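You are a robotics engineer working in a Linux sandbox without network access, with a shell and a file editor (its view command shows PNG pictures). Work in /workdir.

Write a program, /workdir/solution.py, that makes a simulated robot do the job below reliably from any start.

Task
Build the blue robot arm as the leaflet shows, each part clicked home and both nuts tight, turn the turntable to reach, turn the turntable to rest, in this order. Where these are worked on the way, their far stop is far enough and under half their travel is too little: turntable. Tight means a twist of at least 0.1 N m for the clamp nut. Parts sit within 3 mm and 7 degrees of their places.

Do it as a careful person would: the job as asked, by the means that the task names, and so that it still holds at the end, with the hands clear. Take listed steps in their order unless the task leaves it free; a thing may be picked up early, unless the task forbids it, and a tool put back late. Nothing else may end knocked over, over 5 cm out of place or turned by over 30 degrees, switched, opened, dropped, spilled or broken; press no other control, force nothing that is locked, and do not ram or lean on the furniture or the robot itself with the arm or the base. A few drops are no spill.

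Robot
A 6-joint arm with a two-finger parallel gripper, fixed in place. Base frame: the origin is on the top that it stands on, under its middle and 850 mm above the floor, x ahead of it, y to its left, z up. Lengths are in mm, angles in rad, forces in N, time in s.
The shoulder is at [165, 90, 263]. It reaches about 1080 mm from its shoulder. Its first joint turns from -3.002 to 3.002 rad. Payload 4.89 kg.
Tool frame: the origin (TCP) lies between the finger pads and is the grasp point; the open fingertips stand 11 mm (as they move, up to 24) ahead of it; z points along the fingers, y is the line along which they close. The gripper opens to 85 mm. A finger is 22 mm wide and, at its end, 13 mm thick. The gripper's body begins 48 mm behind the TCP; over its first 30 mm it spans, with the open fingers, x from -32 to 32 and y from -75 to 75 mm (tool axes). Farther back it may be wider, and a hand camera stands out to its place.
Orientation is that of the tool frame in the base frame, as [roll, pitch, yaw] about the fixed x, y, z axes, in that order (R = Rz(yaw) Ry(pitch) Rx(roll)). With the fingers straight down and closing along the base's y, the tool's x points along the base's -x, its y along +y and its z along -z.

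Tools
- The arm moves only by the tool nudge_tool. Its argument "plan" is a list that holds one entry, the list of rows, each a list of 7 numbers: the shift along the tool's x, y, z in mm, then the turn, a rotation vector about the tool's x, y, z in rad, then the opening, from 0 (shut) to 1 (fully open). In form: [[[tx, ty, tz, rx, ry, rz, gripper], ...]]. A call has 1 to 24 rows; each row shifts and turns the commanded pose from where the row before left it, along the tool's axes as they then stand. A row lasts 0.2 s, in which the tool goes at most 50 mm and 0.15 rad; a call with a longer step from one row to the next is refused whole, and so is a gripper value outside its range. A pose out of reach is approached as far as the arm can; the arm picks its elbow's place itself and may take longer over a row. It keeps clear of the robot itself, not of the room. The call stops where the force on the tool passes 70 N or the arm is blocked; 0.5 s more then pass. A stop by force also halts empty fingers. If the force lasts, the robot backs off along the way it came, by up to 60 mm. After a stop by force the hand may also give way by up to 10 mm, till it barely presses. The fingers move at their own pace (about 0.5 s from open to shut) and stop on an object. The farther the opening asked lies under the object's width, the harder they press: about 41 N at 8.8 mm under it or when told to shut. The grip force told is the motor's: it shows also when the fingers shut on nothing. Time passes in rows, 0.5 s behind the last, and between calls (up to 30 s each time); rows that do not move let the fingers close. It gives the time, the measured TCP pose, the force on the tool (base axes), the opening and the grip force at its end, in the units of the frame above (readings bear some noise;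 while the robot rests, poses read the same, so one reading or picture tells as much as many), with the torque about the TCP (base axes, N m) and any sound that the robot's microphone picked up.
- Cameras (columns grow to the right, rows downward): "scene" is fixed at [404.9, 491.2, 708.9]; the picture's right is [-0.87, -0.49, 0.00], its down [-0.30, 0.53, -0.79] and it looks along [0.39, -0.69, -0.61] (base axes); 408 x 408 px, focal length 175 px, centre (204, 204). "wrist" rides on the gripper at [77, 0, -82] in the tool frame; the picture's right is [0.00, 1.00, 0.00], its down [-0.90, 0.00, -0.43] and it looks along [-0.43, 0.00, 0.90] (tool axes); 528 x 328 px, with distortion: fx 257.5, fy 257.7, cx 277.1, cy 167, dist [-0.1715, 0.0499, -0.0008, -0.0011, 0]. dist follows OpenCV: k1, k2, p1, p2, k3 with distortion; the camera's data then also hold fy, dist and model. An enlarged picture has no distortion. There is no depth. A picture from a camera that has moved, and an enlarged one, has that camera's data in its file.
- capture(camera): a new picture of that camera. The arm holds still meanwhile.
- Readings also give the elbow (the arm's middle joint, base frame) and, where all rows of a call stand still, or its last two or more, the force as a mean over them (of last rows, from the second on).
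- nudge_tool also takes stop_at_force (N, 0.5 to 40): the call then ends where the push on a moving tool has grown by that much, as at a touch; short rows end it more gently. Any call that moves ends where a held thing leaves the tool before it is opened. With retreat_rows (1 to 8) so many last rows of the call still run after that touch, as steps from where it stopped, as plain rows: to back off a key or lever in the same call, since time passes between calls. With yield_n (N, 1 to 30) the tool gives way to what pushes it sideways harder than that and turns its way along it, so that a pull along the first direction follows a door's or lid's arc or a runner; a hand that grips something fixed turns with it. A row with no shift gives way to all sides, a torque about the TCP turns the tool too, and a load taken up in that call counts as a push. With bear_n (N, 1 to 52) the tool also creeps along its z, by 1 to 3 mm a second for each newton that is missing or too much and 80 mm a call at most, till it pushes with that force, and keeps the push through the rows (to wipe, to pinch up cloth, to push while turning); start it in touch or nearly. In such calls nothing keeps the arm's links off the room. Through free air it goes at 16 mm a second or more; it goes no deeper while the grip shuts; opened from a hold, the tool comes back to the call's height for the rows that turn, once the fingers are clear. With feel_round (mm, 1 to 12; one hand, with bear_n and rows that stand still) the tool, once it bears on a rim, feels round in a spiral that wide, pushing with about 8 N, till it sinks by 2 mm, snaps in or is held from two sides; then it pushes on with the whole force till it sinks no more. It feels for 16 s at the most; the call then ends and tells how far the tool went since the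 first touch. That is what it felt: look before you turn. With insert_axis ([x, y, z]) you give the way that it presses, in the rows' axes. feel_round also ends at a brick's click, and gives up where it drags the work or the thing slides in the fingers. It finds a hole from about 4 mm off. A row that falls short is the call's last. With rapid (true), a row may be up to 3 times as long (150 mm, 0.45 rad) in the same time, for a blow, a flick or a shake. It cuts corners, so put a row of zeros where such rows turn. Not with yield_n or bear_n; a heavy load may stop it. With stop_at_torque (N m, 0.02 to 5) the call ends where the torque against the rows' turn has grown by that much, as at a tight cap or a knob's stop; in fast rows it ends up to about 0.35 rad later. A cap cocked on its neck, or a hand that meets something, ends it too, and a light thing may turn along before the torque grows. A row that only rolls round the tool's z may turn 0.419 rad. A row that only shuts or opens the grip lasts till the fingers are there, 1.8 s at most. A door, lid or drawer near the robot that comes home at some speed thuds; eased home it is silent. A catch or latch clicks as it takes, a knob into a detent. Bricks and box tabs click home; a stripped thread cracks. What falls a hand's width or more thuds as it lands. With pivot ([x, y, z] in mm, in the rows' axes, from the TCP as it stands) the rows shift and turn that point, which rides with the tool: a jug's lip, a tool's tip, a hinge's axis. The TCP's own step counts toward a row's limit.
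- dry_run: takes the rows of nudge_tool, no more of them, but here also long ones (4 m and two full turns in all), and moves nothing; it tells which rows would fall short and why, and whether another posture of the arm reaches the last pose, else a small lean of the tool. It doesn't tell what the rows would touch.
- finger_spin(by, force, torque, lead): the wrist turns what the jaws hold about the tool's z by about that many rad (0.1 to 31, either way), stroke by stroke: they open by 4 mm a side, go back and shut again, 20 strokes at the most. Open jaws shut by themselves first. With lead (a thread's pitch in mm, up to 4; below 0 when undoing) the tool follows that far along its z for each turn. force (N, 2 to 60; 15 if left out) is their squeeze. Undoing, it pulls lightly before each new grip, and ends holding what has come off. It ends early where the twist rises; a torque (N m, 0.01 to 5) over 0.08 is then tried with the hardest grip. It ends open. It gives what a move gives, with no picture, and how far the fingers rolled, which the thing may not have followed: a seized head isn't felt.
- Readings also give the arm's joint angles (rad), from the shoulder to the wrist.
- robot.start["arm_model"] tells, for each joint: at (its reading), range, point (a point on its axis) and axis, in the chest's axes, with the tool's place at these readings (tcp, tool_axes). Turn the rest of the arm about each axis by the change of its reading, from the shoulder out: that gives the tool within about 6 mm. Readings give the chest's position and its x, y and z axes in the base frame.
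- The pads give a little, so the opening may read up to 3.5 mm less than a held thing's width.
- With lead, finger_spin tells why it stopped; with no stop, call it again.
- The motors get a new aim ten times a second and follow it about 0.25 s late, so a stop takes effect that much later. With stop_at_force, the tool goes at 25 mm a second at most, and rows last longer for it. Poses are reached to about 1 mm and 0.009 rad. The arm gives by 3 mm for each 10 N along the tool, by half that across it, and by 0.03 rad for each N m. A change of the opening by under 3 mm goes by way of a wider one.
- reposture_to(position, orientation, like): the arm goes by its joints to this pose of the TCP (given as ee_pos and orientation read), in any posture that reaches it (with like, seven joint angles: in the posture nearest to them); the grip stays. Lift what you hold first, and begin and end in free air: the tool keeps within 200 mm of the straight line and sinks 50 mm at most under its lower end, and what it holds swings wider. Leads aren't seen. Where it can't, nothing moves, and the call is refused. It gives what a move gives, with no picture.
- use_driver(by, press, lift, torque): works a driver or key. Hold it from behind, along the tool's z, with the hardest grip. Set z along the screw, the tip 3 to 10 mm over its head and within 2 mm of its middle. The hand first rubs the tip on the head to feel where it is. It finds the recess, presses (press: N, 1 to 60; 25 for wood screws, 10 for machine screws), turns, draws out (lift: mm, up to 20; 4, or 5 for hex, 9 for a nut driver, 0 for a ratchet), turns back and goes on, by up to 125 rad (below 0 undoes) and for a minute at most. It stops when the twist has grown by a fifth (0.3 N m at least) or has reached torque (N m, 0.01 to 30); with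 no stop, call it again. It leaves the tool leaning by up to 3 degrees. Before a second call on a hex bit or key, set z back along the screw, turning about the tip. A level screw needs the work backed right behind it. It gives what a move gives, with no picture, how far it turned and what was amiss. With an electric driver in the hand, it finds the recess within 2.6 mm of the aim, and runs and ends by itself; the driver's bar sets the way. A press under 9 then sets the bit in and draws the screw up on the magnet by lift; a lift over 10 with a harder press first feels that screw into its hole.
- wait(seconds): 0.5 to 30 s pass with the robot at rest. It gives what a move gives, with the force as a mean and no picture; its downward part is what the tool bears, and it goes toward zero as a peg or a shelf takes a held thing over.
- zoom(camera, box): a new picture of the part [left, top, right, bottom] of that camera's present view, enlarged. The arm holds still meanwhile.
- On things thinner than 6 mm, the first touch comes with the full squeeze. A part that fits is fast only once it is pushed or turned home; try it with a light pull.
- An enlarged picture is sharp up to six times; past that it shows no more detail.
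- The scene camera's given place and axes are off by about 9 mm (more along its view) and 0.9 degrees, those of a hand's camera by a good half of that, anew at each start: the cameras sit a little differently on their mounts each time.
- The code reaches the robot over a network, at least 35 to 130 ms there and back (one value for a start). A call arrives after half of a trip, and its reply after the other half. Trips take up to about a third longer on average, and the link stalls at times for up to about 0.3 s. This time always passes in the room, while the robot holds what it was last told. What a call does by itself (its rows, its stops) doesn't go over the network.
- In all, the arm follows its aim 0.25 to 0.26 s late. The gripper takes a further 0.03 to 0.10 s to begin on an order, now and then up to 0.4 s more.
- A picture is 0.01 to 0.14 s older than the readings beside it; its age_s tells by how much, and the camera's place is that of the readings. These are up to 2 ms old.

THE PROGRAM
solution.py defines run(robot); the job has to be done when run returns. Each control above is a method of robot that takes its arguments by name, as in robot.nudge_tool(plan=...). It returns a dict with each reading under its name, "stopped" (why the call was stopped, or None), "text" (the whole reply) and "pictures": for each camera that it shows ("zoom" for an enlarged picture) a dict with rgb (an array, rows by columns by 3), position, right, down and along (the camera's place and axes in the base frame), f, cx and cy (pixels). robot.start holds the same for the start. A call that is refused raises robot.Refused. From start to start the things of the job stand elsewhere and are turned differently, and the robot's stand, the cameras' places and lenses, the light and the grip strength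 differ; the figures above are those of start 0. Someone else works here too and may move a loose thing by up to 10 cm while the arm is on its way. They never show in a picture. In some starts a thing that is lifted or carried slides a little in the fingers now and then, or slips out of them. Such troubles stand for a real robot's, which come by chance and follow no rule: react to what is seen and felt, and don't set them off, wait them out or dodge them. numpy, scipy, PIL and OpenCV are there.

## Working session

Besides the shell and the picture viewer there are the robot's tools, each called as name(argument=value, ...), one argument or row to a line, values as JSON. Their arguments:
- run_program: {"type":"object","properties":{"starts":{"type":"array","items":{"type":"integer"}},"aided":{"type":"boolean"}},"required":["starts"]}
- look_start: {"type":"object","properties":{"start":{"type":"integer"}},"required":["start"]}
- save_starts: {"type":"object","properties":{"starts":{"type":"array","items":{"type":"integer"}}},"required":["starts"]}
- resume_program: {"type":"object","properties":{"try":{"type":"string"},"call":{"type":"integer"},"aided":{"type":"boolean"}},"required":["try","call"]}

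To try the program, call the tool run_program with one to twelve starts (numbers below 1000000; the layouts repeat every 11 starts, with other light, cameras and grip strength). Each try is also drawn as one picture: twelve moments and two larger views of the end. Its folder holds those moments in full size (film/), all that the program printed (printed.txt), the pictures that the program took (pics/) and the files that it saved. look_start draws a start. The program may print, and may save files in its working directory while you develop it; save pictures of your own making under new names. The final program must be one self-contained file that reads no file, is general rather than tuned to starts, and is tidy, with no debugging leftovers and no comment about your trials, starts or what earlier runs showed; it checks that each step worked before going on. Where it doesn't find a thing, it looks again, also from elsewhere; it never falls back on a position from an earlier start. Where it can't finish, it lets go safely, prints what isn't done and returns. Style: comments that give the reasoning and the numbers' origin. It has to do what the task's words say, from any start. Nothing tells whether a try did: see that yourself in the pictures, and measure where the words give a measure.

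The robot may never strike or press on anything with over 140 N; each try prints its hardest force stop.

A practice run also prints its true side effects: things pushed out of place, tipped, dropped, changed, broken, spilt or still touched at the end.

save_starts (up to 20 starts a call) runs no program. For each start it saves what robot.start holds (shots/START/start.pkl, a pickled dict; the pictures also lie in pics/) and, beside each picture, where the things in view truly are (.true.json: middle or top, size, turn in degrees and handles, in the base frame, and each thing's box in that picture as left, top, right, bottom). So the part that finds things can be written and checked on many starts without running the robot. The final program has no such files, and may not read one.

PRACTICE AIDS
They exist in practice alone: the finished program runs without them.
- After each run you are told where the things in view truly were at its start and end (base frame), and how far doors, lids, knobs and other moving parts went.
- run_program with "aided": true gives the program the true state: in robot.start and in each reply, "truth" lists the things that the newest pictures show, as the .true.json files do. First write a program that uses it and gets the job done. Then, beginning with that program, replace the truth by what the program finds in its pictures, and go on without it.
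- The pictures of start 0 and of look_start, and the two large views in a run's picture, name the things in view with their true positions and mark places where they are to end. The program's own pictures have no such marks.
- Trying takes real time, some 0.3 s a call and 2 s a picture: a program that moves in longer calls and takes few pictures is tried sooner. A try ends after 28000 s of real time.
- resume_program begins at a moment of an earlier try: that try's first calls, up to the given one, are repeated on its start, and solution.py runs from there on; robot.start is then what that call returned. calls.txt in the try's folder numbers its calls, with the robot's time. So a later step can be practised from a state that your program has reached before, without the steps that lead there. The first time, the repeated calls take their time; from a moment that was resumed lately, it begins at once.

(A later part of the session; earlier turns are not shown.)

run_program(
  starts=[80,81,82,83,84,85,86,87,88,89,90,92],
)

```text
start 80: the program ran to its end; ended at 921 s after 554 calls; force stops 0; side effects: none; picture: runs/036_start80/film.png
truly, at the start (base frame, mm): robot arm base middle [771.0, -481.0, 31.0], turned -45.0 degrees; clamp bar middle [552.0, -410.0, 11.0], turned 29.0 degrees; control board middle [595.0, -583.0, 18.0], turned 61.0 degrees; battery pack middle [567.0, -658.0, 19.0], turned 131.0 degrees; shoulder servo middle [476.0, -607.0, 25.0], turned 137.0 degrees; clamp nut middle [285.0, -224.0, 7.0], turned -34.0 degrees; upper arm middle [352.0, -327.0, 25.0], turned -2.0 degrees; elbow servo middle [490.0, -346.0, 24.0], turned 173.0 degrees; servo clip middle [494.0, -472.0, 21.0], turned 35.0 degrees; forearm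 middle [372.0, -434.0, 28.0], turned 62.0 degrees; claw plate middle [835.0, -706.0, 11.0], turned 170.0 degrees; claw finger middle [735.0, -653.0, 6.0], turned -55.0 degrees; claw finger middle [664.0, -537.0, 14.0], turned 177.0 degrees; turntable middle [762.0, -467.0, 68.0], turned to 0.0 degrees (shut 0.0, open 120.0); micro servo middle [718.0, 94.0, 211.0], turned -10.0 degrees; micro servo middle [742.0, 118.0, 211.0], turned -53.0 degrees
truly, at the end (base frame, mm): robot arm base middle [771.0, -480.0, 31.0], turned -45.0 degrees; clamp bar middle [770.0, -458.0, 93.0], turned -45.0 degrees; control board middle [814.0, -554.0, 26.0], turned -45.0 degrees; battery pack middle [851.0, -515.0, 22.0], turned -46.0 degrees; shoulder servo middle [760.0, -468.0, 88.0], turned -45.0 degrees; clamp nut middle [746.0, -433.0, 104.0], turned 113.0 degrees; clamp nut middle [450.0, -414.0, 15.0], turned -48.0 degrees; upper arm middle [353.0, -328.0, 25.0], turned -2.0 degrees; elbow servo middle [491.0, -347.0, 23.0], turned 174.0 degrees; servo clip middle [431.0, -437.0, 21.0], turned 6.0 degrees; forearm middle [373.0, -435.0, 28.0], turned 62.0 degrees; claw plate middle [835.0, -706.0, 11.0], turned 170.0 degrees; claw servo middle [614.0, -436.0, 15.0], turned -63.0 degrees; claw finger middle [735.0, -653.0, 6.0], turned -55.0 degrees; claw finger middle [665.0, -538.0, 14.0], turned 177.0 degrees; turntable middle [761.0, -467.0, 68.0], turned to 0.6 degrees (shut 0.0, open 120.0)
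truly, parts that move: turntable turns from 0 (shut) to 120 (open) degrees: 0 at the start, 0 to 0.9 on the way, 0.6 at the end; boards drawer slides from 0 (shut) to 118 (open) mm: 0 at the start, 0 to 0 on the way, 0 at the end; terminals drawer slides from 0 (shut) to 118 (open) mm: 0 at the start, 0 to 0 on the way, 0 at the end; proto drawer slides from 0 (shut) to 118 (open) mm: 0 at the start, 0 to 0 on the way, 0 at the end; fifth-lowest-row far-right drawer slides from 0 (shut) to 118 (open) mm: 4 at the start, 4 to 4 on the way, 4 at the end; servo tester switch turns from -12 (shut) to 12 (open) degrees: -12 at the start, -12 to -12 on the way, -12 at the end; servo angle dial turns from -90 (shut) to 90 (open) degrees: -0 at the start, -0 to -0 on the way, -0 at the end
right clamp nut: the fingers met something on their way to it
right clamp nut: the fingers met something on their way to it
right clamp nut: the fingers met something on their way to it
right clamp nut: the fingers met something on their way to it
right clamp nut: the fingers met something on their way to it
right clamp nut: the fingers met something on their way to it
right clamp nut: the fingers met something on their way to it
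right clamp nut: the fingers met something on their way to it
right clamp nut: the fingers met something on their way to it
right clamp nut: the fingers met something on their way to it
right clamp nut: the fingers met something on their way to it
right clamp nut: the fingers met something on their way to it
right clamp nut: the fingers met something on their way to it
Giving up the right clamp nut could not be put in
Not done: the right clamp nut is not in; the upper arm is not in; the elbow servo is not in; the servo clip is not in; the forearm is not in; the claw plate is not in; the claw servo is not in; the green claw finger is not in; the blue claw finger is not in; the turntable was not turned to REACH; the turntable was not turned back to REST.

start 81: the program ran to its end; ended at 1511 s after 794 calls; force stops 0; side effects: none; picture: runs/036_start81/film.png
truly, at the start (base frame, mm): robot arm base middle [885.0, 205.0, 31.0], turned 0.0 degrees; clamp bar middle [719.0, 1.0, 12.0], turned -143.0 degrees; control board middle [674.0, 128.0, 10.0], turned 13.0 degrees; battery pack middle [1052.0, -49.0, 11.0], turned -68.0 degrees; shoulder servo middle [811.0, -84.0, 27.0], turned -88.0 degrees; clamp nut middle [474.0, 12.0, 7.0], turned 162.0 degrees; clamp nut middle [748.0, -110.0, 7.0], turned -57.0 degrees; upper arm middle [459.0, 78.0, 23.0], turned 79.0 degrees; elbow servo middle [418.0, 21.0, 18.0], turned -163.0 degrees; servo clip middle [568.0, -16.0, 21.0], turned -152.0 degrees; forearm middle [632.0, -118.0, 7.0], turned -165.0 degrees; claw plate middle [1022.0, 65.0, 11.0], turned -161.0 degrees; claw servo middle [803.0, 9.0, 23.0], turned 121.0 degrees; claw finger middle [974.0, -27.0, 6.0], turned -7.0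 degrees; claw finger middle [848.0, 71.0, 14.0], turned 73.0 degrees; turntable middle [869.0, 208.0, 68.0], turned to 0.0 degrees (shut 0.0, open 120.0)
truly, at the end (base frame, mm): robot arm base middle [884.0, 205.0, 31.0], turned 0.0 degrees; clamp bar middle [868.0, 221.0, 93.0], turned 180.0 degrees; control board middle [967.0, 183.0, 26.0], turned 0.0 degrees; battery pack middle [967.0, 237.0, 21.0], turned 0.0 degrees; shoulder servo middle [868.0, 207.0, 88.0], turned 0.0 degrees; clamp nut middle [835.0, 221.0, 104.0], turned 55.0 degrees; clamp nut middle [903.0, 221.0, 104.0], turned -12.0 degrees; upper arm middle [849.0, 198.0, 145.0], turned -1.0 degrees; elbow servo middle [846.0, 193.0, 209.0], turned 0.0 degrees; servo clip middle [847.0, 207.0, 199.0], turned 0.0 degrees; forearm middle [788.0, 176.0, 228.0], turned -1.0 degrees; claw plate middle [711.0, 178.0, 242.0], turned -1.0 degrees; claw servo middle [711.0, 178.0, 251.0], turned -1.0 degrees; claw finger middle [659.0, 195.0, 242.0], turned -1.0 degrees; claw finger middle [659.0, 161.0, 242.0], turned 0.0 degrees; turntable middle [868.0, 208.0, 68.0], turned to 0.0 degrees (shut 0.0, open 120.0)
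truly, parts that move: turntable turns from 0 (shut) to 120 (open) degrees: 0 at the start, 0 to 120 on the way, 0 at the end
battery pack: it no longer lies where it did
clamp bar: it slipped out of the fingers
The arm is built, and was turned to REACH and to REST.

start 82: the program ran to its end; ended at 1419 s after 789 calls; force stops 0; side effects: none; picture: runs/036_start82/film.png
truly, at the start (base frame, mm): robot arm base middle [885.0, 205.0, 31.0], turned 0.0 degrees; clamp bar middle [1030.0, 37.0, 4.0], turned 98.0 degrees; control board middle [896.0, 52.0, 18.0], turned 88.0 degrees; battery pack middle [927.0, -17.0, 19.0], turned 38.0 degrees; shoulder servo middle [574.0, 106.0, 25.0], turned 32.0 degrees; clamp nut middle [859.0, -95.0, 7.0], turned -144.0 degrees; clamp nut middle [482.0, 123.0, 7.0], turned 177.0 degrees; upper arm middle [670.0, 117.0, 23.0], turned -54.0 degrees; elbow servo middle [700.0, -16.0, 26.0], turned -65.0 degrees; servo clip middle [447.0, 41.0, 13.0], turned -170.0 degrees; forearm middle [697.0, -97.0, 20.0], turned 175.0 degrees; claw plate middle [793.0, 76.0, 19.0], turned 163.0 degrees; claw servo middle [807.0, -4.0, 23.0], turned -46.0 degrees; claw finger middle [525.0, -13.0, 14.0], turned -70.0 degrees; claw finger middle [805.0, -52.0, 14.0], turned 0.0 degrees; turntable middle [869.0, 208.0, 68.0], turned to 0.0 degrees (shut 0.0, open 120.0)
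truly, at the end (base frame, mm): robot arm base middle [884.0, 206.0, 31.0], turned 0.0 degrees; clamp bar middle [868.0, 222.0, 93.0], turned 180.0 degrees; control board middle [967.0, 184.0, 26.0], turned 0.0 degrees; battery pack middle [965.0, 238.0, 22.0], turned 0.0 degrees; shoulder servo middle [868.0, 207.0, 88.0], turned 1.0 degrees; clamp nut middle [834.0, 221.0, 104.0], turned 23.0 degrees; clamp nut middle [902.0, 222.0, 104.0], turned -165.0 degrees; upper arm middle [848.0, 198.0, 145.0], turned -1.0 degrees; elbow servo middle [846.0, 193.0, 209.0], turned 1.0 degrees; servo clip middle [846.0, 207.0, 199.0], turned 0.0 degrees; forearm middle [788.0, 176.0, 228.0], turned -1.0 degrees; claw plate middle [711.0, 177.0, 242.0], turned -1.0 degrees; claw servo middle [711.0, 177.0, 251.0], turned 0.0 degrees; claw finger middle [659.0, 194.0, 242.0], turned 0.0 degrees; claw finger middle [659.0, 160.0, 242.0], turned 0.0 degrees; turntable middle [868.0, 209.0, 68.0], turned to 0.0 degrees (shut 0.0, open 120.0)
truly, parts that move: turntable turns from 0 (shut) to 120 (open) degrees: 0 at the start, 0 to 120 on the way, 0 at the end
right clamp nut: it has slid too far in the fingers to be spun
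elbow servo: it no longer lies where it did
The arm is built, and was turned to REACH and to REST.

start 83: the program ran to its end; ended at 1333 s after 699 calls; force stops 0; side effects: none; picture: runs/036_start83/film.png
truly, at the start (base frame, mm): robot arm base middle [959.0, 208.0, 31.0], turned -2.0 degrees; clamp bar middle [486.0, 129.0, 4.0], turned -40.0 degrees; control board middle [908.0, 88.0, 18.0], turned -145.0 degrees; battery pack middle [899.0, -88.0, 18.0], turned -49.0 degrees; shoulder servo middle [594.0, 83.0, 27.0], turned -51.0 degrees; clamp nut middle [516.0, 24.0, 15.0], turned 14.0 degrees; clamp nut middle [947.0, 29.0, 7.0], turned 97.0 degrees; upper arm middle [714.0, -48.0, 27.0], turned -24.0 degrees; elbow servo middle [437.0, 13.0, 18.0], turned 30.0 degrees; servo clip middle [410.0, -50.0, 13.0], turned 177.0 degrees; forearm middle [628.0, -50.0, 28.0], turned 176.0 degrees; claw plate middle [812.0, 52.0, 19.0], turned 90.0 degrees; claw servo middle [694.0, -102.0, 15.0], turned 50.0 degrees; claw finger middle [922.0, -21.0, 14.0], turned 7.0 degrees; claw finger middle [805.0, -52.0, 14.0], turned 0.0 degrees; turntable middle [943.0, 212.0, 68.0], turned to 0.0 degrees (shut 0.0, open 120.0)
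truly, at the end (base frame, mm): robot arm base middle [914.0, 199.0, 31.0], turned -2.0 degrees; clamp bar middle [899.0, 215.0, 93.0], turned -2.0 degrees; control board middle [997.0, 175.0, 26.0], turned -2.0 degrees; battery pack middle [997.0, 229.0, 21.0], turned -2.0 degrees; shoulder servo middle [899.0, 201.0, 88.0], turned -2.0 degrees; clamp nut middle [865.0, 217.0, 104.0], turned -59.0 degrees; clamp nut middle [933.0, 215.0, 104.0], turned 170.0 degrees; upper arm middle [878.0, 193.0, 145.0], turned -2.0 degrees; elbow servo middle [876.0, 188.0, 209.0], turned -2.0 degrees; servo clip middle [877.0, 202.0, 199.0], turned -3.0 degrees; forearm middle [817.0, 172.0, 228.0], turned -2.0 degrees; claw plate middle [740.0, 175.0, 242.0], turned -1.0 degrees; claw servo middle [740.0, 175.0, 251.0], turned -2.0 degrees; claw finger middle [689.0, 193.0, 242.0], turned -2.0 degrees; claw finger middle [688.0, 159.0, 242.0], turned -1.0 degrees; turntable middle [899.0, 203.0, 68.0], turned to 0.0 degrees (shut 0.0, open 120.0)
truly, parts that move: turntable turns from 0 (shut) to 120 (open) degrees: 0 at the start, 0 to 120 on the way, 0 at the end
The arm is built, and was turned to REACH and to REST.

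start 84: the program ran to its end; ended at 1565 s after 829 calls; force stops 0; side effects: none; picture: runs/036_start84/film.png
truly, at the start (base frame, mm): robot arm base middle [867.0, 200.0, 31.0], turned -3.0 degrees; control board middle [965.0, 53.0, 10.0], turned 121.0 degrees; battery pack middle [619.0, -89.0, 18.0], turned 79.0 degrees; shoulder servo middle [519.0, 128.0, 19.0], turned 85.0 degrees; clamp nut middle [308.0, 65.0, 7.0], turned 26.0 degrees; upper arm middle [421.0, 69.0, 27.0], turned 110.0 degrees; elbow servo middle [358.0, -35.0, 18.0], turned -103.0 degrees; servo clip middle [555.0, -46.0, 21.0], turned 121.0 degrees; forearm middle [719.0, -85.0, 28.0], turned -164.0 degrees; claw plate middle [712.0, 56.0, 19.0], turned 3.0 degrees; claw servo middle [459.0, -100.0, 15.0], turned -61.0 degrees; claw finger middle [722.0, 0.0, 14.0], turned 179.0 degrees; claw finger middle [604.0, 105.0, 10.0], turned -167.0 degrees; turntable middle [851.0, 204.0, 68.0], turned to 0.0 degrees (shut 0.0, open 120.0); robot arm leaflet middle [562.0, 409.0, 133.0], turned -1.0 degrees; gears drawer middle [461.0, 619.0, 307.0], slid to 0.0 (shut 0.0, open 118.0)
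truly, at the end (base frame, mm): robot arm base middle [866.0, 201.0, 31.0], turned -3.0 degrees; clamp bar middle [851.0, 218.0, 93.0], turned 176.0 degrees; control board middle [948.0, 174.0, 26.0], turned -4.0 degrees; battery pack middle [950.0, 228.0, 21.0], turned -4.0 degrees; shoulder servo middle [850.0, 203.0, 88.0], turned -3.0 degrees; clamp nut middle [817.0, 219.0, 104.0], turned 13.0 degrees; clamp nut middle [885.0, 215.0, 104.0], turned 165.0 degrees; upper arm middle [830.0, 196.0, 145.0], turned -4.0 degrees; elbow servo middle [828.0, 190.0, 209.0], turned -4.0 degrees; servo clip middle [829.0, 205.0, 199.0], turned 177.0 degrees; forearm middle [769.0, 177.0, 228.0], turned -4.0 degrees; claw plate middle [692.0, 183.0, 242.0], turned -4.0 degrees; claw servo middle [692.0, 183.0, 251.0], turned -4.0 degrees; claw finger middle [641.0, 204.0, 242.0], turned -5.0 degrees; claw finger middle [638.0, 170.0, 242.0], turned -5.0 degrees; turntable middle [851.0, 205.0, 68.0], turned to 0.0 degrees (shut 0.0, open 120.0)
truly, parts that move: turntable turns from 0 (shut) to 120 (open) degrees: 0 at the start, 0 to 120 on the way, 0 at the end; gears drawer slides from 0 (shut) to 118 (open) mm: 0 at the start, 0 to 0 on the way, 0 at the end; wire drawer slides from 0 (shut) to 118 (open) mm: 0 at the start, 0 to 0 on the way, 0 at the end; boards drawer slides from 0 (shut) to 118 (open) mm: 0 at the start, 0 to 0 on the way, 0 at the end; motors drawer slides from 0 (shut) to 118 (open) mm: 0 at the start, 0 to 0 on the way, 0 at the end; fifth-lowest-row far-right drawer slides from 0 (shut) to 118 (open) mm: 4 at the start, 4 to 4 on the way, 4 at the end; sweep button slides from 0 (shut) to 3 (open) mm: -0 at the start, -0 to -0 on the way, -0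 at the end; bolts drawer slides from 0 (shut) to 118 (open) mm: 0 at the start, 0 to 0 on the way, 0 at the end
shoulder servo: it slipped out of the fingers
blue claw finger: it slipped out of the fingers
The arm is built, and was turned to REACH and to REST.

start 85: the program ran to its end; ended at 1465 s after 790 calls; force stops 0; side effects: none; picture: runs/036_start85/film.png
truly, at the start (base frame, mm): robot arm base middle [885.0, 205.0, 31.0], turned 0.0 degrees; clamp bar middle [562.0, -51.0, 12.0], turned -64.0 degrees; control board middle [877.0, 53.0, 18.0], turned 63.0 degrees; battery pack middle [962.0, 33.0, 15.0], turned 16.0 degrees; shoulder servo middle [575.0, 131.0, 19.0], turned 166.0 degrees; clamp nut middle [726.0, 52.0, 15.0], turned 46.0 degrees; clamp nut middle [995.0, 100.0, 7.0], turned -125.0 degrees; upper arm middle [685.0, 97.0, 27.0], turned -71.0 degrees; elbow servo middle [460.0, 131.0, 18.0], turned 163.0 degrees; servo clip middle [876.0, -69.0, 17.0], turned -112.0 degrees; forearm middle [429.0, -34.0, 20.0], turned -138.0 degrees; claw plate middle [1075.0, 20.0, 11.0], turned 25.0 degrees; claw servo middle [796.0, 93.0, 23.0], turned 43.0 degrees; claw finger middle [713.0, -58.0, 14.0], turned 0.0 degrees; turntable middle [869.0, 208.0, 68.0], turned to 0.0 degrees (shut 0.0, open 120.0); battery pack middle [288.0, 241.0, 46.0], turned 0.0 degrees
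truly, at the end (base frame, mm): robot arm base middle [884.0, 205.0, 31.0], turned 0.0 degrees; clamp bar middle [869.0, 222.0, 93.0], turned 0.0 degrees; control board middle [967.0, 184.0, 26.0], turned 0.0 degrees; battery pack middle [966.0, 238.0, 22.0], turned 0.0 degrees; shoulder servo middle [868.0, 207.0, 88.0], turned 0.0 degrees; clamp nut middle [834.0, 221.0, 104.0], turned 26.0 degrees; clamp nut middle [902.0, 221.0, 104.0], turned 136.0 degrees; upper arm middle [848.0, 199.0, 145.0], turned 0.0 degrees; elbow servo middle [846.0, 193.0, 209.0], turned 0.0 degrees; servo clip middle [846.0, 208.0, 199.0], turned 0.0 degrees; forearm middle [788.0, 176.0, 228.0], turned -1.0 degrees; claw plate middle [711.0, 177.0, 242.0], turned -1.0 degrees; claw servo middle [711.0, 177.0, 251.0], turned -1.0 degrees; claw finger middle [659.0, 195.0, 242.0], turned 0.0 degrees; claw finger middle [659.0, 160.0, 242.0], turned 0.0 degrees; turntable middle [868.0, 209.0, 68.0], turned to 0.0 degrees (shut 0.0, open 120.0)
truly, parts that move: turntable turns from 0 (shut) to 120 (open) degrees: 0 at the start, 0 to 120 on the way, 0 at the end; sweep button slides from 0 (shut) to 3 (open) mm: -0 at the start, -0 to -0 on the way, -0 at the end; motors drawer slides from 0 (shut) to 118 (open) mm: 0 at the start, 0 to 0 on the way, 0 at the end
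left clamp nut: it no longer lies where it did
forearm: it slipped out of the fingers
forearm: the arm stopped on its way: stopped in row 1: the held thing left the tool; the commanded pose is now the measured one
The arm is built, and was turned to REACH and to REST.

start 86: the program ran to its end; ended at 1485 s after 755 calls; force stops 0; side effects: none; picture: runs/036_start86/film.png
truly, at the start (base frame, mm): robot arm base middle [885.0, 205.0, 31.0], turned 0.0 degrees; clamp bar middle [703.0, 108.0, 10.0], turned 70.0 degrees; control board middle [1037.0, 71.0, 10.0], turned 175.0 degrees; battery pack middle [889.0, -93.0, 17.0], turned 43.0 degrees; shoulder servo middle [500.0, -73.0, 27.0], turned 164.0 degrees; clamp nut middle [463.0, 123.0, 7.0], turned 25.0 degrees; upper arm middle [444.0, 58.0, 23.0], turned -119.0 degrees; elbow servo middle [601.0, -9.0, 26.0], turned -5.0 degrees; servo clip middle [758.0, -104.0, 13.0], turned -172.0 degrees; forearm middle [596.0, -109.0, 10.0], turned 152.0 degrees; claw plate middle [863.0, 44.0, 19.0], turned 88.0 degrees; claw finger middle [756.0, -3.0, 14.0], turned 4.0 degrees; claw finger middle [994.0, -52.0, 6.0], turned 140.0 degrees; turntable middle [869.0, 208.0, 68.0], turned to 0.0 degrees (shut 0.0, open 120.0); plywood parts board middle [710.0, 5.0, 12.0], turned 0.0 degrees
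truly, at the end (base frame, mm): robot arm base middle [884.0, 205.0, 31.0], turned 0.0 degrees; clamp bar middle [869.0, 221.0, 93.0], turned 0.0 degrees; control board middle [968.0, 184.0, 26.0], turned 0.0 degrees; battery pack middle [966.0, 238.0, 22.0], turned -1.0 degrees; shoulder servo middle [868.0, 207.0, 88.0], turned 0.0 degrees; clamp nut middle [834.0, 221.0, 104.0], turned -9.0 degrees; clamp nut middle [902.0, 222.0, 104.0], turned 134.0 degrees; upper arm middle [848.0, 198.0, 145.0], turned 0.0 degrees; elbow servo middle [846.0, 193.0, 209.0], turned 0.0 degrees; servo clip middle [846.0, 207.0, 199.0], turned -1.0 degrees; forearm middle [788.0, 174.0, 228.0], turned 1.0 degrees; claw plate middle [711.0, 173.0, 242.0], turned 1.0 degrees; claw servo middle [711.0, 173.0, 251.0], turned 1.0 degrees; claw finger middle [659.0, 189.0, 242.0], turned 1.0 degrees; claw finger middle [659.0, 155.0, 242.0], turned 1.0 degrees; turntable middle [868.0, 208.0, 68.0], turned to 0.0 degrees (shut 0.0, open 120.0)
truly, parts that move: turntable turns from 0 (shut) to 120 (open) degrees: 0 at the start, 0 to 120 on the way, 0 at the end; fifth-lowest-row far-right drawer slides from 0 (shut) to 118 (open) mm: 4 at the start, 4 to 4 on the way, 4 at the end; motors drawer slides from 0 (shut) to 118 (open) mm: 0 at the start, 0 to 0 on the way, 0 at the end; servo angle dial turns from -90 (shut) to 90 (open) degrees: -0 at the start, -0 to -0 on the way, -0 at the end; proto drawer slides from 0 (shut) to 118 (open) mm: 0 at the start, 0 to 0 on the way, 0 at the end
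elbow servo: it slipped out of the fingers
elbow servo: it slipped out of the fingers
elbow servo: the arm stopped on its way: stopped in row 1: the held thing left the tool; the commanded pose is now the measured one
The arm is built, and was turned to REACH and to REST.

start 87: the program ran to its end; ended at 1379 s after 728 calls; force stops 0; side effects: none; picture: runs/036_start87/film.png
truly, at the start (base frame, mm): robot arm base middle [885.0, 205.0, 31.0], turned 0.0 degrees; clamp bar middle [415.0, 101.0, 4.0], turned 61.0 degrees; control board middle [896.0, 52.0, 18.0], turned 88.0 degrees; battery pack middle [909.0, -60.0, 19.0], turned -65.0 degrees; shoulder servo middle [515.0, 112.0, 23.0], turned 102.0 degrees; clamp nut middle [618.0, 29.0, 15.0], turned 132.0 degrees; clamp nut middle [466.0, -59.0, 8.0], turned -84.0 degrees; upper arm middle [521.0, -11.0, 27.0], turned -45.0 degrees; elbow servo middle [419.0, -20.0, 18.0], turned -21.0 degrees; servo clip middle [723.0, 127.0, 13.0], turned 21.0 degrees; forearm middle [726.0, -52.0, 28.0], turned 55.0 degrees; claw plate middle [820.0, -14.0, 19.0], turned -100.0 degrees; claw servo middle [645.0, 125.0, 15.0], turned 156.0 degrees; claw finger middle [805.0, 105.0, 10.0], turned 177.0 degrees; turntable middle [869.0, 208.0, 68.0], turned to 0.0 degrees (shut 0.0, open 120.0)
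truly, at the end (base frame, mm): robot arm base middle [884.0, 205.0, 31.0], turned 0.0 degrees; clamp bar middle [869.0, 222.0, 93.0], turned 0.0 degrees; control board middle [967.0, 184.0, 26.0], turned 0.0 degrees; battery pack middle [966.0, 238.0, 21.0], turned 0.0 degrees; shoulder servo middle [868.0, 207.0, 88.0], turned 1.0 degrees; clamp nut middle [834.0, 221.0, 104.0], turned 113.0 degrees; clamp nut middle [902.0, 222.0, 104.0], turned 107.0 degrees; upper arm middle [849.0, 198.0, 145.0], turned 0.0 degrees; elbow servo middle [846.0, 193.0, 209.0], turned 0.0 degrees; servo clip middle [846.0, 207.0, 199.0], turned -180.0 degrees; forearm middle [788.0, 175.0, 228.0], turned 0.0 degrees; claw plate middle [711.0, 175.0, 242.0], turned 0.0 degrees; claw servo middle [711.0, 175.0, 251.0], turned 0.0 degrees; claw finger middle [659.0, 192.0, 242.0], turned 0.0 degrees; claw finger middle [659.0, 158.0, 242.0], turned 0.0 degrees; turntable middle [868.0, 209.0, 68.0], turned to 0.0 degrees (shut 0.0, open 120.0)
truly, parts that move: turntable turns from 0 (shut) to 120 (open) degrees: 0 at the start, 0 to 120 on the way, 0 at the end; servo tester switch turns from -12 (shut) to 12 (open) degrees: -12 at the start, -12 to -12 on the way, -12 at the end; fifth-lowest-row far-right drawer slides from 0 (shut) to 118 (open) mm: 4 at the start, 4 to 4 on the way, 4 at the end
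The arm is built, and was turned to REACH and to REST.

start 88: the program ran to its end; ended at 1472 s after 788 calls; force stops 0; side effects: none; picture: runs/036_start88/film.png
truly, at the start (base frame, mm): robot arm base middle [885.0, 205.0, 31.0], turned 0.0 degrees; clamp bar middle [700.0, 71.0, 12.0], turned -3.0 degrees; control board middle [996.0, 20.0, 10.0], turned -62.0 degrees; battery pack middle [919.0, -79.0, 19.0], turned 81.0 degrees; shoulder servo middle [604.0, 106.0, 24.0], turned -144.0 degrees; clamp nut middle [1074.0, -26.0, 7.0], turned -64.0 degrees; clamp nut middle [541.0, 5.0, 15.0], turned 59.0 degrees; upper arm middle [486.0, 73.0, 25.0], turned 153.0 degrees; elbow servo middle [601.0, -9.0, 26.0], turned -5.0 degrees; servo clip middle [467.0, -48.0, 17.0], turned 9.0 degrees; forearm middle [661.0, -100.0, 20.0], turned 179.0 degrees; claw plate middle [812.0, 56.0, 19.0], turned 3.0 degrees; claw servo middle [707.0, 113.0, 15.0], turned -156.0 degrees; claw finger middle [809.0, -78.0, 14.0], turned 131.0 degrees; claw finger middle [744.0, -17.0, 14.0], turned -4.0 degrees; turntable middle [869.0, 208.0, 68.0], turned to 0.0 degrees (shut 0.0, open 120.0)
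truly, at the end (base frame, mm): robot arm base middle [884.0, 205.0, 31.0], turned 0.0 degrees; clamp bar middle [868.0, 221.0, 93.0], turned 0.0 degrees; control board middle [967.0, 183.0, 26.0], turned 0.0 degrees; battery pack middle [966.0, 237.0, 22.0], turned 0.0 degrees; shoulder servo middle [868.0, 207.0, 88.0], turned 0.0 degrees; clamp nut middle [902.0, 221.0, 104.0], turned -157.0 degrees; clamp nut middle [834.0, 221.0, 104.0], turned 45.0 degrees; upper arm middle [848.0, 198.0, 145.0], turned 0.0 degrees; elbow servo middle [846.0, 193.0, 209.0], turned 0.0 degrees; servo clip middle [846.0, 207.0, 199.0], turned 179.0 degrees; forearm middle [788.0, 176.0, 228.0], turned -1.0 degrees; claw plate middle [711.0, 177.0, 242.0], turned -1.0 degrees; claw servo middle [711.0, 177.0, 251.0], turned -1.0 degrees; claw finger middle [659.0, 195.0, 242.0], turned -1.0 degrees; claw finger middle [659.0, 161.0, 242.0], turned -1.0 degrees; turntable middle [868.0, 208.0, 68.0], turned to 0.0 degrees (shut 0.0, open 120.0)
truly, parts that move: turntable turns from 0 (shut) to 120 (open) degrees: 0 at the start, 0 to 120 on the way, 0 at the end
control board: it no longer lies where it did
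claw servo: it slipped out of the fingers
The arm is built, and was turned to REACH and to REST.

start 89: the program ran to its end; ended at 1385 s after 714 calls; force stops 0; side effects: none; picture: runs/036_start89/film.png
truly, at the start (base frame, mm): robot arm base middle [771.0, -481.0, 31.0], turned -45.0 degrees; clamp bar middle [785.0, -751.0, 4.0], turned -66.0 degrees; control board middle [737.0, -609.0, 10.0], turned 165.0 degrees; battery pack middle [565.0, -559.0, 19.0], turned 1.0 degrees; shoulder servo middle [486.0, -330.0, 24.0], turned -15.0 degrees; clamp nut middle [645.0, -616.0, 15.0], turned 176.0 degrees; clamp nut middle [482.0, -534.0, 15.0], turned 172.0 degrees; upper arm middle [317.0, -308.0, 19.0], turned -70.0 degrees; elbow servo middle [363.0, -204.0, 18.0], turned 167.0 degrees; servo clip middle [268.0, -263.0, 13.0], turned -83.0 degrees; forearm middle [380.0, -513.0, 26.0], turned 157.0 degrees; claw plate middle [563.0, -437.0, 19.0], turned 170.0 degrees; claw servo middle [473.0, -621.0, 15.0], turned -166.0 degrees; claw finger middle [359.0, -365.0, 14.0], turned 122.0 degrees; claw finger middle [605.0, -666.0, 14.0], turned -110.0 degrees; turntable middle [762.0, -467.0, 68.0], turned to 0.0 degrees (shut 0.0, open 120.0)
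truly, at the end (base frame, mm): robot arm base middle [771.0, -480.0, 31.0], turned -45.0 degrees; clamp bar middle [771.0, -457.0, 93.0], turned -45.0 degrees; control board middle [814.0, -554.0, 26.0], turned -45.0 degrees; battery pack middle [852.0, -515.0, 21.0], turned -45.0 degrees; shoulder servo middle [760.0, -468.0, 88.0], turned -45.0 degrees; clamp nut middle [747.0, -433.0, 104.0], turned -176.0 degrees; clamp nut middle [795.0, -481.0, 104.0], turned 170.0 degrees; upper arm middle [740.0, -459.0, 145.0], turned -46.0 degrees; elbow servo middle [735.0, -462.0, 209.0], turned -45.0 degrees; servo clip middle [745.0, -452.0, 199.0], turned -45.0 degrees; forearm middle [682.0, -433.0, 228.0], turned -46.0 degrees; claw plate middle [628.0, -378.0, 242.0], turned -46.0 degrees; claw servo middle [628.0, -378.0, 251.0], turned -46.0 degrees; claw finger middle [604.0, -329.0, 242.0], turned -46.0 degrees; claw finger middle [580.0, -352.0, 242.0], turned -46.0 degrees; turntable middle [762.0, -466.0, 68.0], turned to 0.0 degrees (shut 0.0, open 120.0)
truly, parts that move: turntable turns from 0 (shut) to 120 (open) degrees: 0 at the start, 0 to 120 on the way, 0 at the end
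The arm is built, and was turned to REACH and to REST.

start 90: the program ran to its end; ended at 1318 s after 676 calls; force stops 0; side effects: none; picture: runs/036_start90/film.png
truly, at the start (base frame, mm): robot arm base middle [885.0, 205.0, 31.0], turned 0.0 degrees; clamp bar middle [447.0, -101.0, 4.0], turned -5.0 degrees; control board middle [914.0, 78.0, 18.0], turned -80.0 degrees; battery pack middle [861.0, -67.0, 19.0], turned 19.0 degrees; shoulder servo middle [426.0, 126.0, 19.0], turned 71.0 degrees; clamp nut middle [934.0, -23.0, 15.0], turned 81.0 degrees; clamp nut middle [592.0, -109.0, 7.0], turned -123.0 degrees; upper arm middle [521.0, 110.0, 23.0], turned 91.0 degrees; elbow servo middle [584.0, 62.0, 26.0], turned -168.0 degrees; servo clip middle [666.0, 127.0, 13.0], turned -2.0 degrees; forearm middle [505.0, -35.0, 28.0], turned -30.0 degrees; claw plate middle [830.0, 70.0, 19.0], turned 148.0 degrees; claw servo middle [683.0, 40.0, 23.0], turned 179.0 degrees; claw finger middle [696.0, -15.0, 14.0], turned 24.0 degrees; claw finger middle [735.0, 118.0, 11.0], turned 83.0 degrees; turntable middle [869.0, 208.0, 68.0], turned to 0.0 degrees (shut 0.0, open 120.0)
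truly, at the end (base frame, mm): robot arm base middle [884.0, 205.0, 31.0], turned 0.0 degrees; clamp bar middle [868.0, 221.0, 93.0], turned -1.0 degrees; control board middle [967.0, 183.0, 26.0], turned 0.0 degrees; battery pack middle [966.0, 237.0, 22.0], turned 0.0 degrees; shoulder servo middle [868.0, 207.0, 88.0], turned -1.0 degrees; clamp nut middle [834.0, 221.0, 104.0], turned 128.0 degrees; clamp nut middle [902.0, 221.0, 104.0], turned -97.0 degrees; upper arm middle [848.0, 199.0, 145.0], turned -1.0 degrees; elbow servo middle [846.0, 193.0, 209.0], turned -1.0 degrees; servo clip middle [846.0, 208.0, 199.0], turned 0.0 degrees; forearm middle [788.0, 177.0, 228.0], turned -1.0 degrees; claw plate middle [711.0, 179.0, 242.0], turned -2.0 degrees; claw servo middle [711.0, 179.0, 251.0], turned -1.0 degrees; claw finger middle [659.0, 197.0, 242.0], turned -1.0 degrees; claw finger middle [658.0, 163.0, 242.0], turned -2.0 degrees; turntable middle [868.0, 208.0, 68.0], turned to 0.0 degrees (shut 0.0, open 120.0)
truly, parts that move: turntable turns from 0 (shut) to 120 (open) degrees: 0 at the start, 0 to 120 on the way, 0 at the end
The arm is built, and was turned to REACH and to REST.

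start 92: the program ran to its end; ended at 1407 s after 735 calls; force stops 0; side effects: none; picture: runs/036_start92/film.png
truly, at the start (base frame, mm): robot arm base middle [885.0, 205.0, 31.0], turned 0.0 degrees; clamp bar middle [719.0, 1.0, 12.0], turned -143.0 degrees; control board middle [674.0, 128.0, 10.0], turned 13.0 degrees; battery pack middle [1052.0, -49.0, 11.0], turned -68.0 degrees; shoulder servo middle [811.0, -84.0, 27.0], turned -88.0 degrees; clamp nut middle [474.0, 12.0, 7.0], turned 162.0 degrees; clamp nut middle [748.0, -110.0, 7.0], turned -57.0 degrees; upper arm middle [459.0, 78.0, 23.0], turned 79.0 degrees; elbow servo middle [418.0, 21.0, 18.0], turned -163.0 degrees; servo clip middle [568.0, -16.0, 21.0], turned -152.0 degrees; forearm middle [632.0, -118.0, 7.0], turned -165.0 degrees; claw plate middle [1022.0, 65.0, 11.0], turned -161.0 degrees; claw servo middle [803.0, 9.0, 23.0], turned 121.0 degrees; claw finger middle [974.0, -27.0, 6.0], turned -7.0 degrees; claw finger middle [848.0, 71.0, 14.0], turned 73.0 degrees; turntable middle [869.0, 208.0, 68.0], turned to 0.0 degrees (shut 0.0, open 120.0)
truly, at the end (base frame, mm): robot arm base middle [885.0, 206.0, 31.0], turned 0.0 degrees; clamp bar middle [869.0, 222.0, 93.0], turned 180.0 degrees; control board middle [968.0, 184.0, 26.0], turned 0.0 degrees; battery pack middle [966.0, 238.0, 21.0], turned 0.0 degrees; shoulder servo middle [868.0, 207.0, 88.0], turned 0.0 degrees; clamp nut middle [834.0, 221.0, 104.0], turned 149.0 degrees; clamp nut middle [902.0, 222.0, 104.0], turned -21.0 degrees; upper arm middle [848.0, 199.0, 145.0], turned 0.0 degrees; elbow servo middle [846.0, 193.0, 209.0], turned 0.0 degrees; servo clip middle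 [846.0, 208.0, 199.0], turned 0.0 degrees; forearm middle [788.0, 176.0, 228.0], turned -1.0 degrees; claw plate middle [711.0, 177.0, 242.0], turned -1.0 degrees; claw servo middle [711.0, 177.0, 251.0], turned 0.0 degrees; claw finger middle [659.0, 195.0, 242.0], turned 0.0 degrees; claw finger middle [659.0, 161.0, 242.0], turned 0.0 degrees; turntable middle [869.0, 209.0, 68.0], turned to 0.0 degrees (shut 0.0, open 120.0)
truly, parts that move: turntable turns from 0 (shut) to 120 (open) degrees: 0 at the start, 0 to 120 on the way, 0 at the end
The arm is built, and was turned to REACH and to REST.
```

```bash
cd /workdir; grep -n "search" runs/036_start80/log.txt | head; awk '/right clamp nut/{f=1} f' runs/036_start80/log.txt | head -60 | cut -c1-260; cat dv.py
```

```text
2:  74   search 9 {'battery p': 0.39, 'control b': 0.27, 'shoulder ': 0.43, 'clamp bar': 0.57, 'left clam': 0.6, 'right cla': 0.51, 'upper arm': 0.51, 'elbow ser': 0.4, 'servo cli': 0.63, 'forearm': 0.33, 'claw plat': 0.54, 'claw serv': 0.53, 'green cla': 0.38, 'blue claw': 0.49}
5: 111   search 2 {'battery p': 0.42}
16: 183   search 2 {'control b': 0.4}
 541 == right clamp nut  rt 1246 cpu 196
 550   examine 0.56 [ 284.2 -224.3    0. ][-0.  -0.1  2.5] moved 0.5 0.04 ['o21', 'o22']
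 550   take w16.7+12 tip[1. 0. 5.] dir[ 0.3  0.  -1. ] lean 15 roll -0.2 cost 10.7 PARK 
 568   holds w16.7 36N [ 0.1  0.  -0.2][ 0.  -0.2  0. ]
 568   parking [ 448.5 -413.5    8.1][  0.   0. 120.] [ 448.5 -413.5    8.1][  0.   0. 120.]
 575   regard 0.43 0.55 drift 0.2 [ 0.1 -0.4  0.1][-0.1  0.9 -0. ] 
 576      nudge_ {'stop_at_force': 3} h=-64.3 F [-0.6  1.5  4.6] w16.1 ['stopped in row 2: force']
 579 == right clamp nut  rt 1287 cpu 203
 587   examine 0.61 [ 449.4 -413.     8. ][ -0.1   0.2 114.4] moved 1.1 0.10 ['o23', 'o24']
 587   take w16.7+12 tip[0. 0. 5.] dir[ 0.  0. -1.] lean 0 roll 0.1 cost 2.6 seat 
 604      nudge_ {'stop_at_force': 6} [ 449.7 -413.2   58.2] F [-1.   1.6  2.5] w28.7 ['stopped in row 2: force']
 604   SETBACK the fingers met something on their way to it
 604 == right clamp nut  rt 1317 cpu 211
 612   examine 0.58 [ 449.6 -412.9    8. ][  0.1  -0.  -66. ] moved 0.3 0.01 ['o25', 'o26']
 612   take w16.7+12 tip[0. 0. 5.] dir[ 0.  0. -1.] lean 0 roll 0.1 cost 4.1 seat 
 628      nudge_ {'stop_at_force': 6} [ 450.2 -413.1   57.9] F [-1.  -1.   2.4] w29.6 ['stopped in row 2: force']
 629   SETBACK the fingers met something on their way to it
 629 == right clamp nut  rt 1351 cpu 218
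 637   examine 0.58 [ 449.6 -413.1    8. ][ -0.1  -0.1 112.6] moved 0.2 0.02 ['o27', 'o28']
 637   take w16.7+12 tip[0. 0. 5.] dir[ 0.  0. -1.] lean 0 roll 0.1 cost 7.1 seat 
 656      nudge_ {'stop_at_force': 6} [ 449.1 -414.5   57.9] F [-1.   1.2  4.4] w29.1 ['stopped in row 2: force']
 657   SETBACK the fingers met something on their way to it
 657 == right clamp nut  rt 1387 cpu 228
 664   examine 0.57 [ 449.6 -413.4    8. ][  0.   -0.1 -65.5] moved 0.2 0.03 ['o29', 'o30']
 664   take w16.7+12 tip[0. 0. 5.] dir[ 0.  0. -1.] lean 0 roll 0.1 cost 13.1 seat 
 683      nudge_ {'stop_at_force': 6} [ 448.  -415.2   57.7] F [ 0.  -0.7  3.5] w29.0 ['stopped in row 2: force']
 684   SETBACK the fingers met something on their way to it
 684 == right clamp nut  rt 1419 cpu 238
 691   examine 0.60 [ 449.6 -413.4    8. ][ -0.1   0.  112.8] moved 0.1 0.03 ['o31', 'o32']
 691   take w16.7+12 tip[0. 0. 5.] dir[ 0.  0. -1.] lean 0 roll 0.1 cost 25.1 seat 
 710      nudge_ {'stop_at_force': 6} [ 449.2 -413.9   58. ] F [-0.4  0.6  4.5] w29.1 ['stopped in row 2: force']
 711   SETBACK the fingers met something on their way to it
 711 == right clamp nut  rt 1464 cpu 249
 718   examine 0.59 [ 449.6 -413.6    8. ][ -0.1  -0.1 -67.4] moved 0.1 0.01 ['o33', 'o34']
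 718   take w16.7+12 tip[0. 0. 5.] dir[ 0.  0. -1.] lean 0 roll 0.1 cost 49.1 seat 
 736      nudge_ {'stop_at_force': 6} [ 449.3 -413.9   57.9] F [ 0.4 -0.1  3.4] w29.2 ['stopped in row 2: force']
 737   SETBACK the fingers met something on their way to it
 737 == right clamp nut  rt 1500 cpu 258
 744   examine 0.60 [ 449.7 -413.7    8. ][ -0.1  -0.  113.8] moved 0.1 0.02 ['o35', 'o36']
 744   take w16.7+12 tip[0. 0. 5.] dir[ 0.  0. -1.] lean 0 roll 0.1 cost 97.1 seat 
 761      nudge_ {'stop_at_force': 6} [ 449.7 -414.4   57.9] F [-0.5  0.5  3.5] w29.3 ['stopped in row 2: force']
 762   SETBACK the fingers met something on their way to it
 762 == right clamp nut  rt 1543 cpu 267
 770   examine 0.56 [ 449.7 -413.8    8. ][  0.    0.2 -65.6] moved 0.1 0.01 ['o37', 'o38']
 770   take w16.7+12 tip[0. 0. 5.] dir[ 0.  0. -1.] lean 0 roll 0.1 cost 193.1 seat 
 790      nudge_ {'stop_at_force': 6} [ 449.4 -414.6   57.8] F [-1.2  0.1  3.3] w29.3 ['stopped in row 2: force']
 790   SETBACK the fingers met something on their way to it
 790 == right clamp nut  rt 1587 cpu 278
 798   examine 0.57 [ 449.8 -414.1    8. ][ -0.1   0.1 113.6] moved 0.2 0.02 ['o39', 'o40']
 798   take w16.7+12 tip[0. 0. 5.] dir[ 0.  0. -1.] lean 0 roll 0.1 cost 385.1 seat 
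 814      nudge_ {'stop_at_force': 6} [ 449.7 -414.1   58.1] F [-0.4 -0.6  2.2] w29.6 ['stopped in row 2: force']
 815   SETBACK the fingers met something on their way to it
 815 == right clamp nut  rt 1621 cpu 286
 822   examine 0.59 [ 449.7 -414.     8. ][  0.   -0.1 -67.1] moved 0.2 0.01 ['o41', 'o42']
 822   take w16.7+12 tip[0. 0. 5.] dir[ 0.  0. -1.] lean 0 roll 0.1 cost 769.1 seat 
 840      nudge_ {'stop_at_force': 6} [ 449.3 -414.6   58. ] F [ 1.3 -0.5  3.4] w29.3 ['stopped in row 2: force']
 840   SETBACK the fingers met something on their way to it
 840 == right clamp nut  rt 1659 cpu 295
 848   examine 0.61 [ 449.8 -414.     8. ][  0.2  -0.  113.9] moved 0.2 0.02 ['o43', 'o44']
 848   take w16.7+12 tip[0. 0. 5.] dir[ 0.  0. -1.] lean 0 roll 0.1 cost 1537.1 seat 
import pickle,json,glob,time,sys
exec(open('/workdir/lib.py').read())
np.set_printoptions(suppress=True,precision=2,linewidth=200)
def show(T): return '%s %s'%(T[:3,3].round(1),Rotation.from_matrix(T[:3,:3]).as_euler('xyz',degrees=True).round(1))
def truth(s):
    out=[]
    for f in sorted(glob.glob('/workdir/shots/%d/pics/*.true.json'%s)):
        for t in json.load(open(f))['things']:
            if not any(o['name']==t['name'] and o['centre']==t['centre'] for o in out): out.append(t)
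    return out
def mkview(d,mount,white):
    v=View(dict(rgb=d['rgb'],f=d['f'],cx=d['centre'][0]+.5,cy=d['centre'][1]+.5,position=d['told'][:3,3],along=d['told'][:3,2],right=d['told'][:3,0]),mount,white)
    v.hand=hand_solid(d['width']),d['T']; v.kind=d.get('kind'); return v
def overlay(view,items,zoom=1):
    im=(255*np.clip(view.rgb[...,::-1]*.85,0,1)**.6).astype(np.uint8).copy()
    im=cv2.resize(im,None,fx=zoom,fy=zoom)
    for solid,T in items:
        e=Edges(solid,T,view,1,[],500)
        if len(e.points):
            for p,s in zip(view.project(apply(T,e.points))[0],e.support(T)): cv2.circle(im,tuple(int(k) for k in ((p+.5)*zoom-.5)*16),12,(0,255,255) if s>.3 else (255,0,255),-1,cv2.LINE_AA,4)
    return im
def montage(ims,cols,name='m.png'):
    ims=list(ims)
    while len(ims)%cols: ims.append(ims[0]*0)
    cv2.imwrite(name,np.vstack([np.hstack(ims[i:i+cols]) for i in range(0,len(ims),cols)]))

import re,os
from PIL import Image
class Run:
    """views of a run, by time"""
    def __init__(s,r,st):
        s.d=glob.glob('/workdir/runs/%03d_start%d'%(r,st))[0]; s.log=open(s.d+'/log.txt').read().split('\n')
        l=[x for x in s.log if 'calibrated True' in x][0]; n=[float(v) for v in re.findall(r'-?\d+\.?\d*',l.split('True')[1])]
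        s.base=pose(n[:3],np.radians(n[5])*Z); s.mount=pose(n[6:9],np.array(n[9:12])/1000)
        s.calls=[(int(a.split()[0]),float(a.split()[1])) for a in open(s.d+'/calls.txt') if 'zoom' in a and a.split()[0].isdigit()]
        s.files=sorted(glob.glob(s.d+'/pics/*_zoom.png'),key=lambda f:int(os.path.basename(f).split('_')[0]))
        s.white=white_of(np.array(Image.open(s.files[1]).convert('RGB')))
    def view(s,i,width=85):
        f=s.files[i]; d=json.load(open(f[:-3]+'json')); d['rgb']=np.array(Image.open(f).convert('RGB'))
        v=View(d,s.mount,s.white); v.hand=hand_solid(width),v.told@inv(CAMERA); return v
    def before(s,t,n=2,width=85):
        k=[i for i,c in enumerate(s.calls) if c[1]<=t+0.6][-n:]
        return [s.view(i,width) for i in k]
    def examines(s):
        cur=None
        for l in s.log:
            if '==' in l: cur=l.split('==')[1].split('  ')[0].replace('ASIDE','').split(' rt')[0].strip()
            if ' examine ' in l:
                n=[float(v) for v in re.findall(r'-?\d+\.?\d*',l.split('moved')[0])]
                yield cur,n[0],n[1],pose(n[2:5],Rotation.from_euler('xyz',n[5:8],degrees=True).as_matrix())
def load_state(f):
    d=pickle.load(open(f,'rb')); b=Bench(); b.base,b.turntable,b.board=d['base'],d['turntable'],d['board']
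    for p,(T,s) in zip(b.parts,d['parts']): p.T,p.seated=T,s
    return b,d
def why(b,p,twist=0):
    pl=Planner(b,p); gr=p.grasps; cnt=collections.Counter(); sp=pl.here
    bounds=gr.slant(p.T,STEEPEST)+gr.hold
    for s,g in zip(*np.nonzero(np.isfinite(bounds))):
        if gr.own_cost(g)==np.inf: continue
        T=p.T@p.symmetries[s]@gr.G[g]; w=gr.width[g]; bx=swept(w,TIGHT,APPROACH); c=apply(T,box_corners(bx))
        if links(T) is None or links(drawn_back(T,APPROACH)) is None or links(raised(T,35)) is None: k='reach'
        elif (c[:,2]-b.ground(c,2)).min()<=1.2: k='ground'
        elif not sp.off_furniture(c): k='furn hand'
        elif nearest(apply(inv(T),sp.points),bx[:4])<1.5: k='fingers'
        elif nearest(apply(inv(T),sp.points),bx)<1.5: k='body'
        elif not sp.arm_fits(T): k='arm'
        elif sp.grip_cost(T,w,TIGHT,35)==np.inf: k='lift'
        else: k='ok'
        cnt[w,k]+=1
    print(dict(cnt))
```

```bash
cd /workdir && python3 - <<'EOF'
import cv2,numpy as np
ims=[cv2.imread('runs/036_start80/o%03d.jpg'%i) for i in (23,24)]
import glob
fs=sorted(glob.glob('runs/036_start80/film/*'))
print(fs[-3:], [i.shape for i in ims])
cv2.imwrite('m.png',np.hstack(ims))
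EOF
grep -n -B6 -A8 "left the tool" runs/036_start85/log.txt | cut -c1-220 | head -50; grep -n -B5 -A3 "SETBACK" runs/036_start86/log.txt | cut -c1-220 | head -50
```

```text
['runs/036_start80/film/09_595s.png', 'runs/036_start80/film/10_740s.png', 'runs/036_start80/film/11_921s.png'] [(328, 528, 3), (328, 528, 3)]
115-1026 == forearm  rt 1584 cpu 183
116-1039   examine 0.47 [391.4 -67.5   0. ][  -0.2   -0.1 -137.7] moved 0.2 0.00 ['o45', 'o46']
117-1039   take w13.8+12 tip[0. 0. 7.] dir[ 0.  0. -1.] lean 0 roll 1.8 cost 1.1 seat 
118-1058   holds w13.8 28N [0.6 0.  0.3][0.  0.1 0. ]
119-1062   SETBACK it slipped out of the fingers
120-1062 == forearm  rt 1616 cpu 187
121:1064      nudge_ {} [499.3  82.6  67.4] F [ 0.2 -0.6 -0.3] w0.0 ['stopped in row 1: the held thing left the tool']
122:1064   SETBACK the arm stopped on its way: stopped in row 1: the held thing left the tool; the commanded pose is now the measured one
123-1064 == forearm  rt 1618 cpu 187
124-1074   examine 0.01 [491.4  31.4   8.1][ -1.7  -0.8 -98.2] moved 1.9 0.04 ['o47', 'o48']
125-1074   search 2 {'forearm': 0.55}
126-1074   examine 0.55 [469.5  77.3   0. ][  -0.2   -0.1 -109.3] moved 0.0 0.00 ['o49', 'o50']
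127-1082   examine 0.33 [471.4  76.4   0.6][   5.8   -0.1 -109.2] moved 0.5 0.11 ['o51', 'o52']
128-1082   search 2 {'forearm': 0.4}
129-1082   examine 0.31 [472.   76.2   0.7][   7.1   -0.1 -109.1] moved 0.6 0.13 ['o53', 'o54']
130-1082   take w13.8+12 tip[ 3.  0. 17.] dir[ 0.5  0.  -0.9] lean 31 roll 2.2 cost 2.7 seat 
91- 919 == elbow servo  rt 1687 cpu 223
92- 930   examine 0.47 [602.3  -2.3   8. ][-0.1 -0.2 -5. ] moved 0.2 0.01 ['o33', 'o34']
93- 930   take w31.3+12 tip[ 0. 10. 11.] dir[ 0. -0. -1.] lean 0 roll 1.4 cost 2.9 seat 
94- 946   holds w31.8 24N [ 0.2  0.  -0.4][ 0.  -0.2  0. ]
95- 948      nudge_ {} h=-147.8 F [-0.4  0.   0.3] w0.1 ['stopped in row 2: the held thing left the tool']
96: 948   SETBACK it slipped out of the fingers
97- 948 == elbow servo  rt 1719 cpu 227
98- 958   examine 0.04 [645.3  85.3   6.7][-0.7 -3.3 -7.5] moved 1.8 0.09 ['o35', 'o36']
99- 958   search 2 {'elbow ser': 0.56}
100- 958   examine 0.56 [610.4  78.9   8.1][ 0.  -0.2 12.6] moved 0.0 0.00 ['o37', 'o38']
101- 967   examine 0.50 [610.3  78.6   8. ][ 0.  -0.1 12.6] moved 0.3 0.00 ['o39', 'o40']
102- 967   take w31.3+12 tip[ 0. 10. 11.] dir[ 0. -0. -1.] lean 0 roll 1.3 cost 4.4 seat 
103: 984   SETBACK it slipped out of the fingers
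104- 984 == elbow servo  rt 1755 cpu 232
105- 985      nudge_ {} [607.   88.5  77.4] F [ 0.3 -0.8  0. ] w0.0 ['stopped in row 1: the held thing left the tool']
106: 985   SETBACK the arm stopped on its way: stopped in row 1: the held thing left the tool; the commanded pose is now the measured one
107- 985 == elbow servo  rt 1757 cpu 232
108- 994   examine 0.02 [606.5  95.1   6.3][-3.1  0.6 19.1] moved 2.6 0.12 ['o41', 'o42']
109- 994   search 2 {'elbow ser': 0.5}
```

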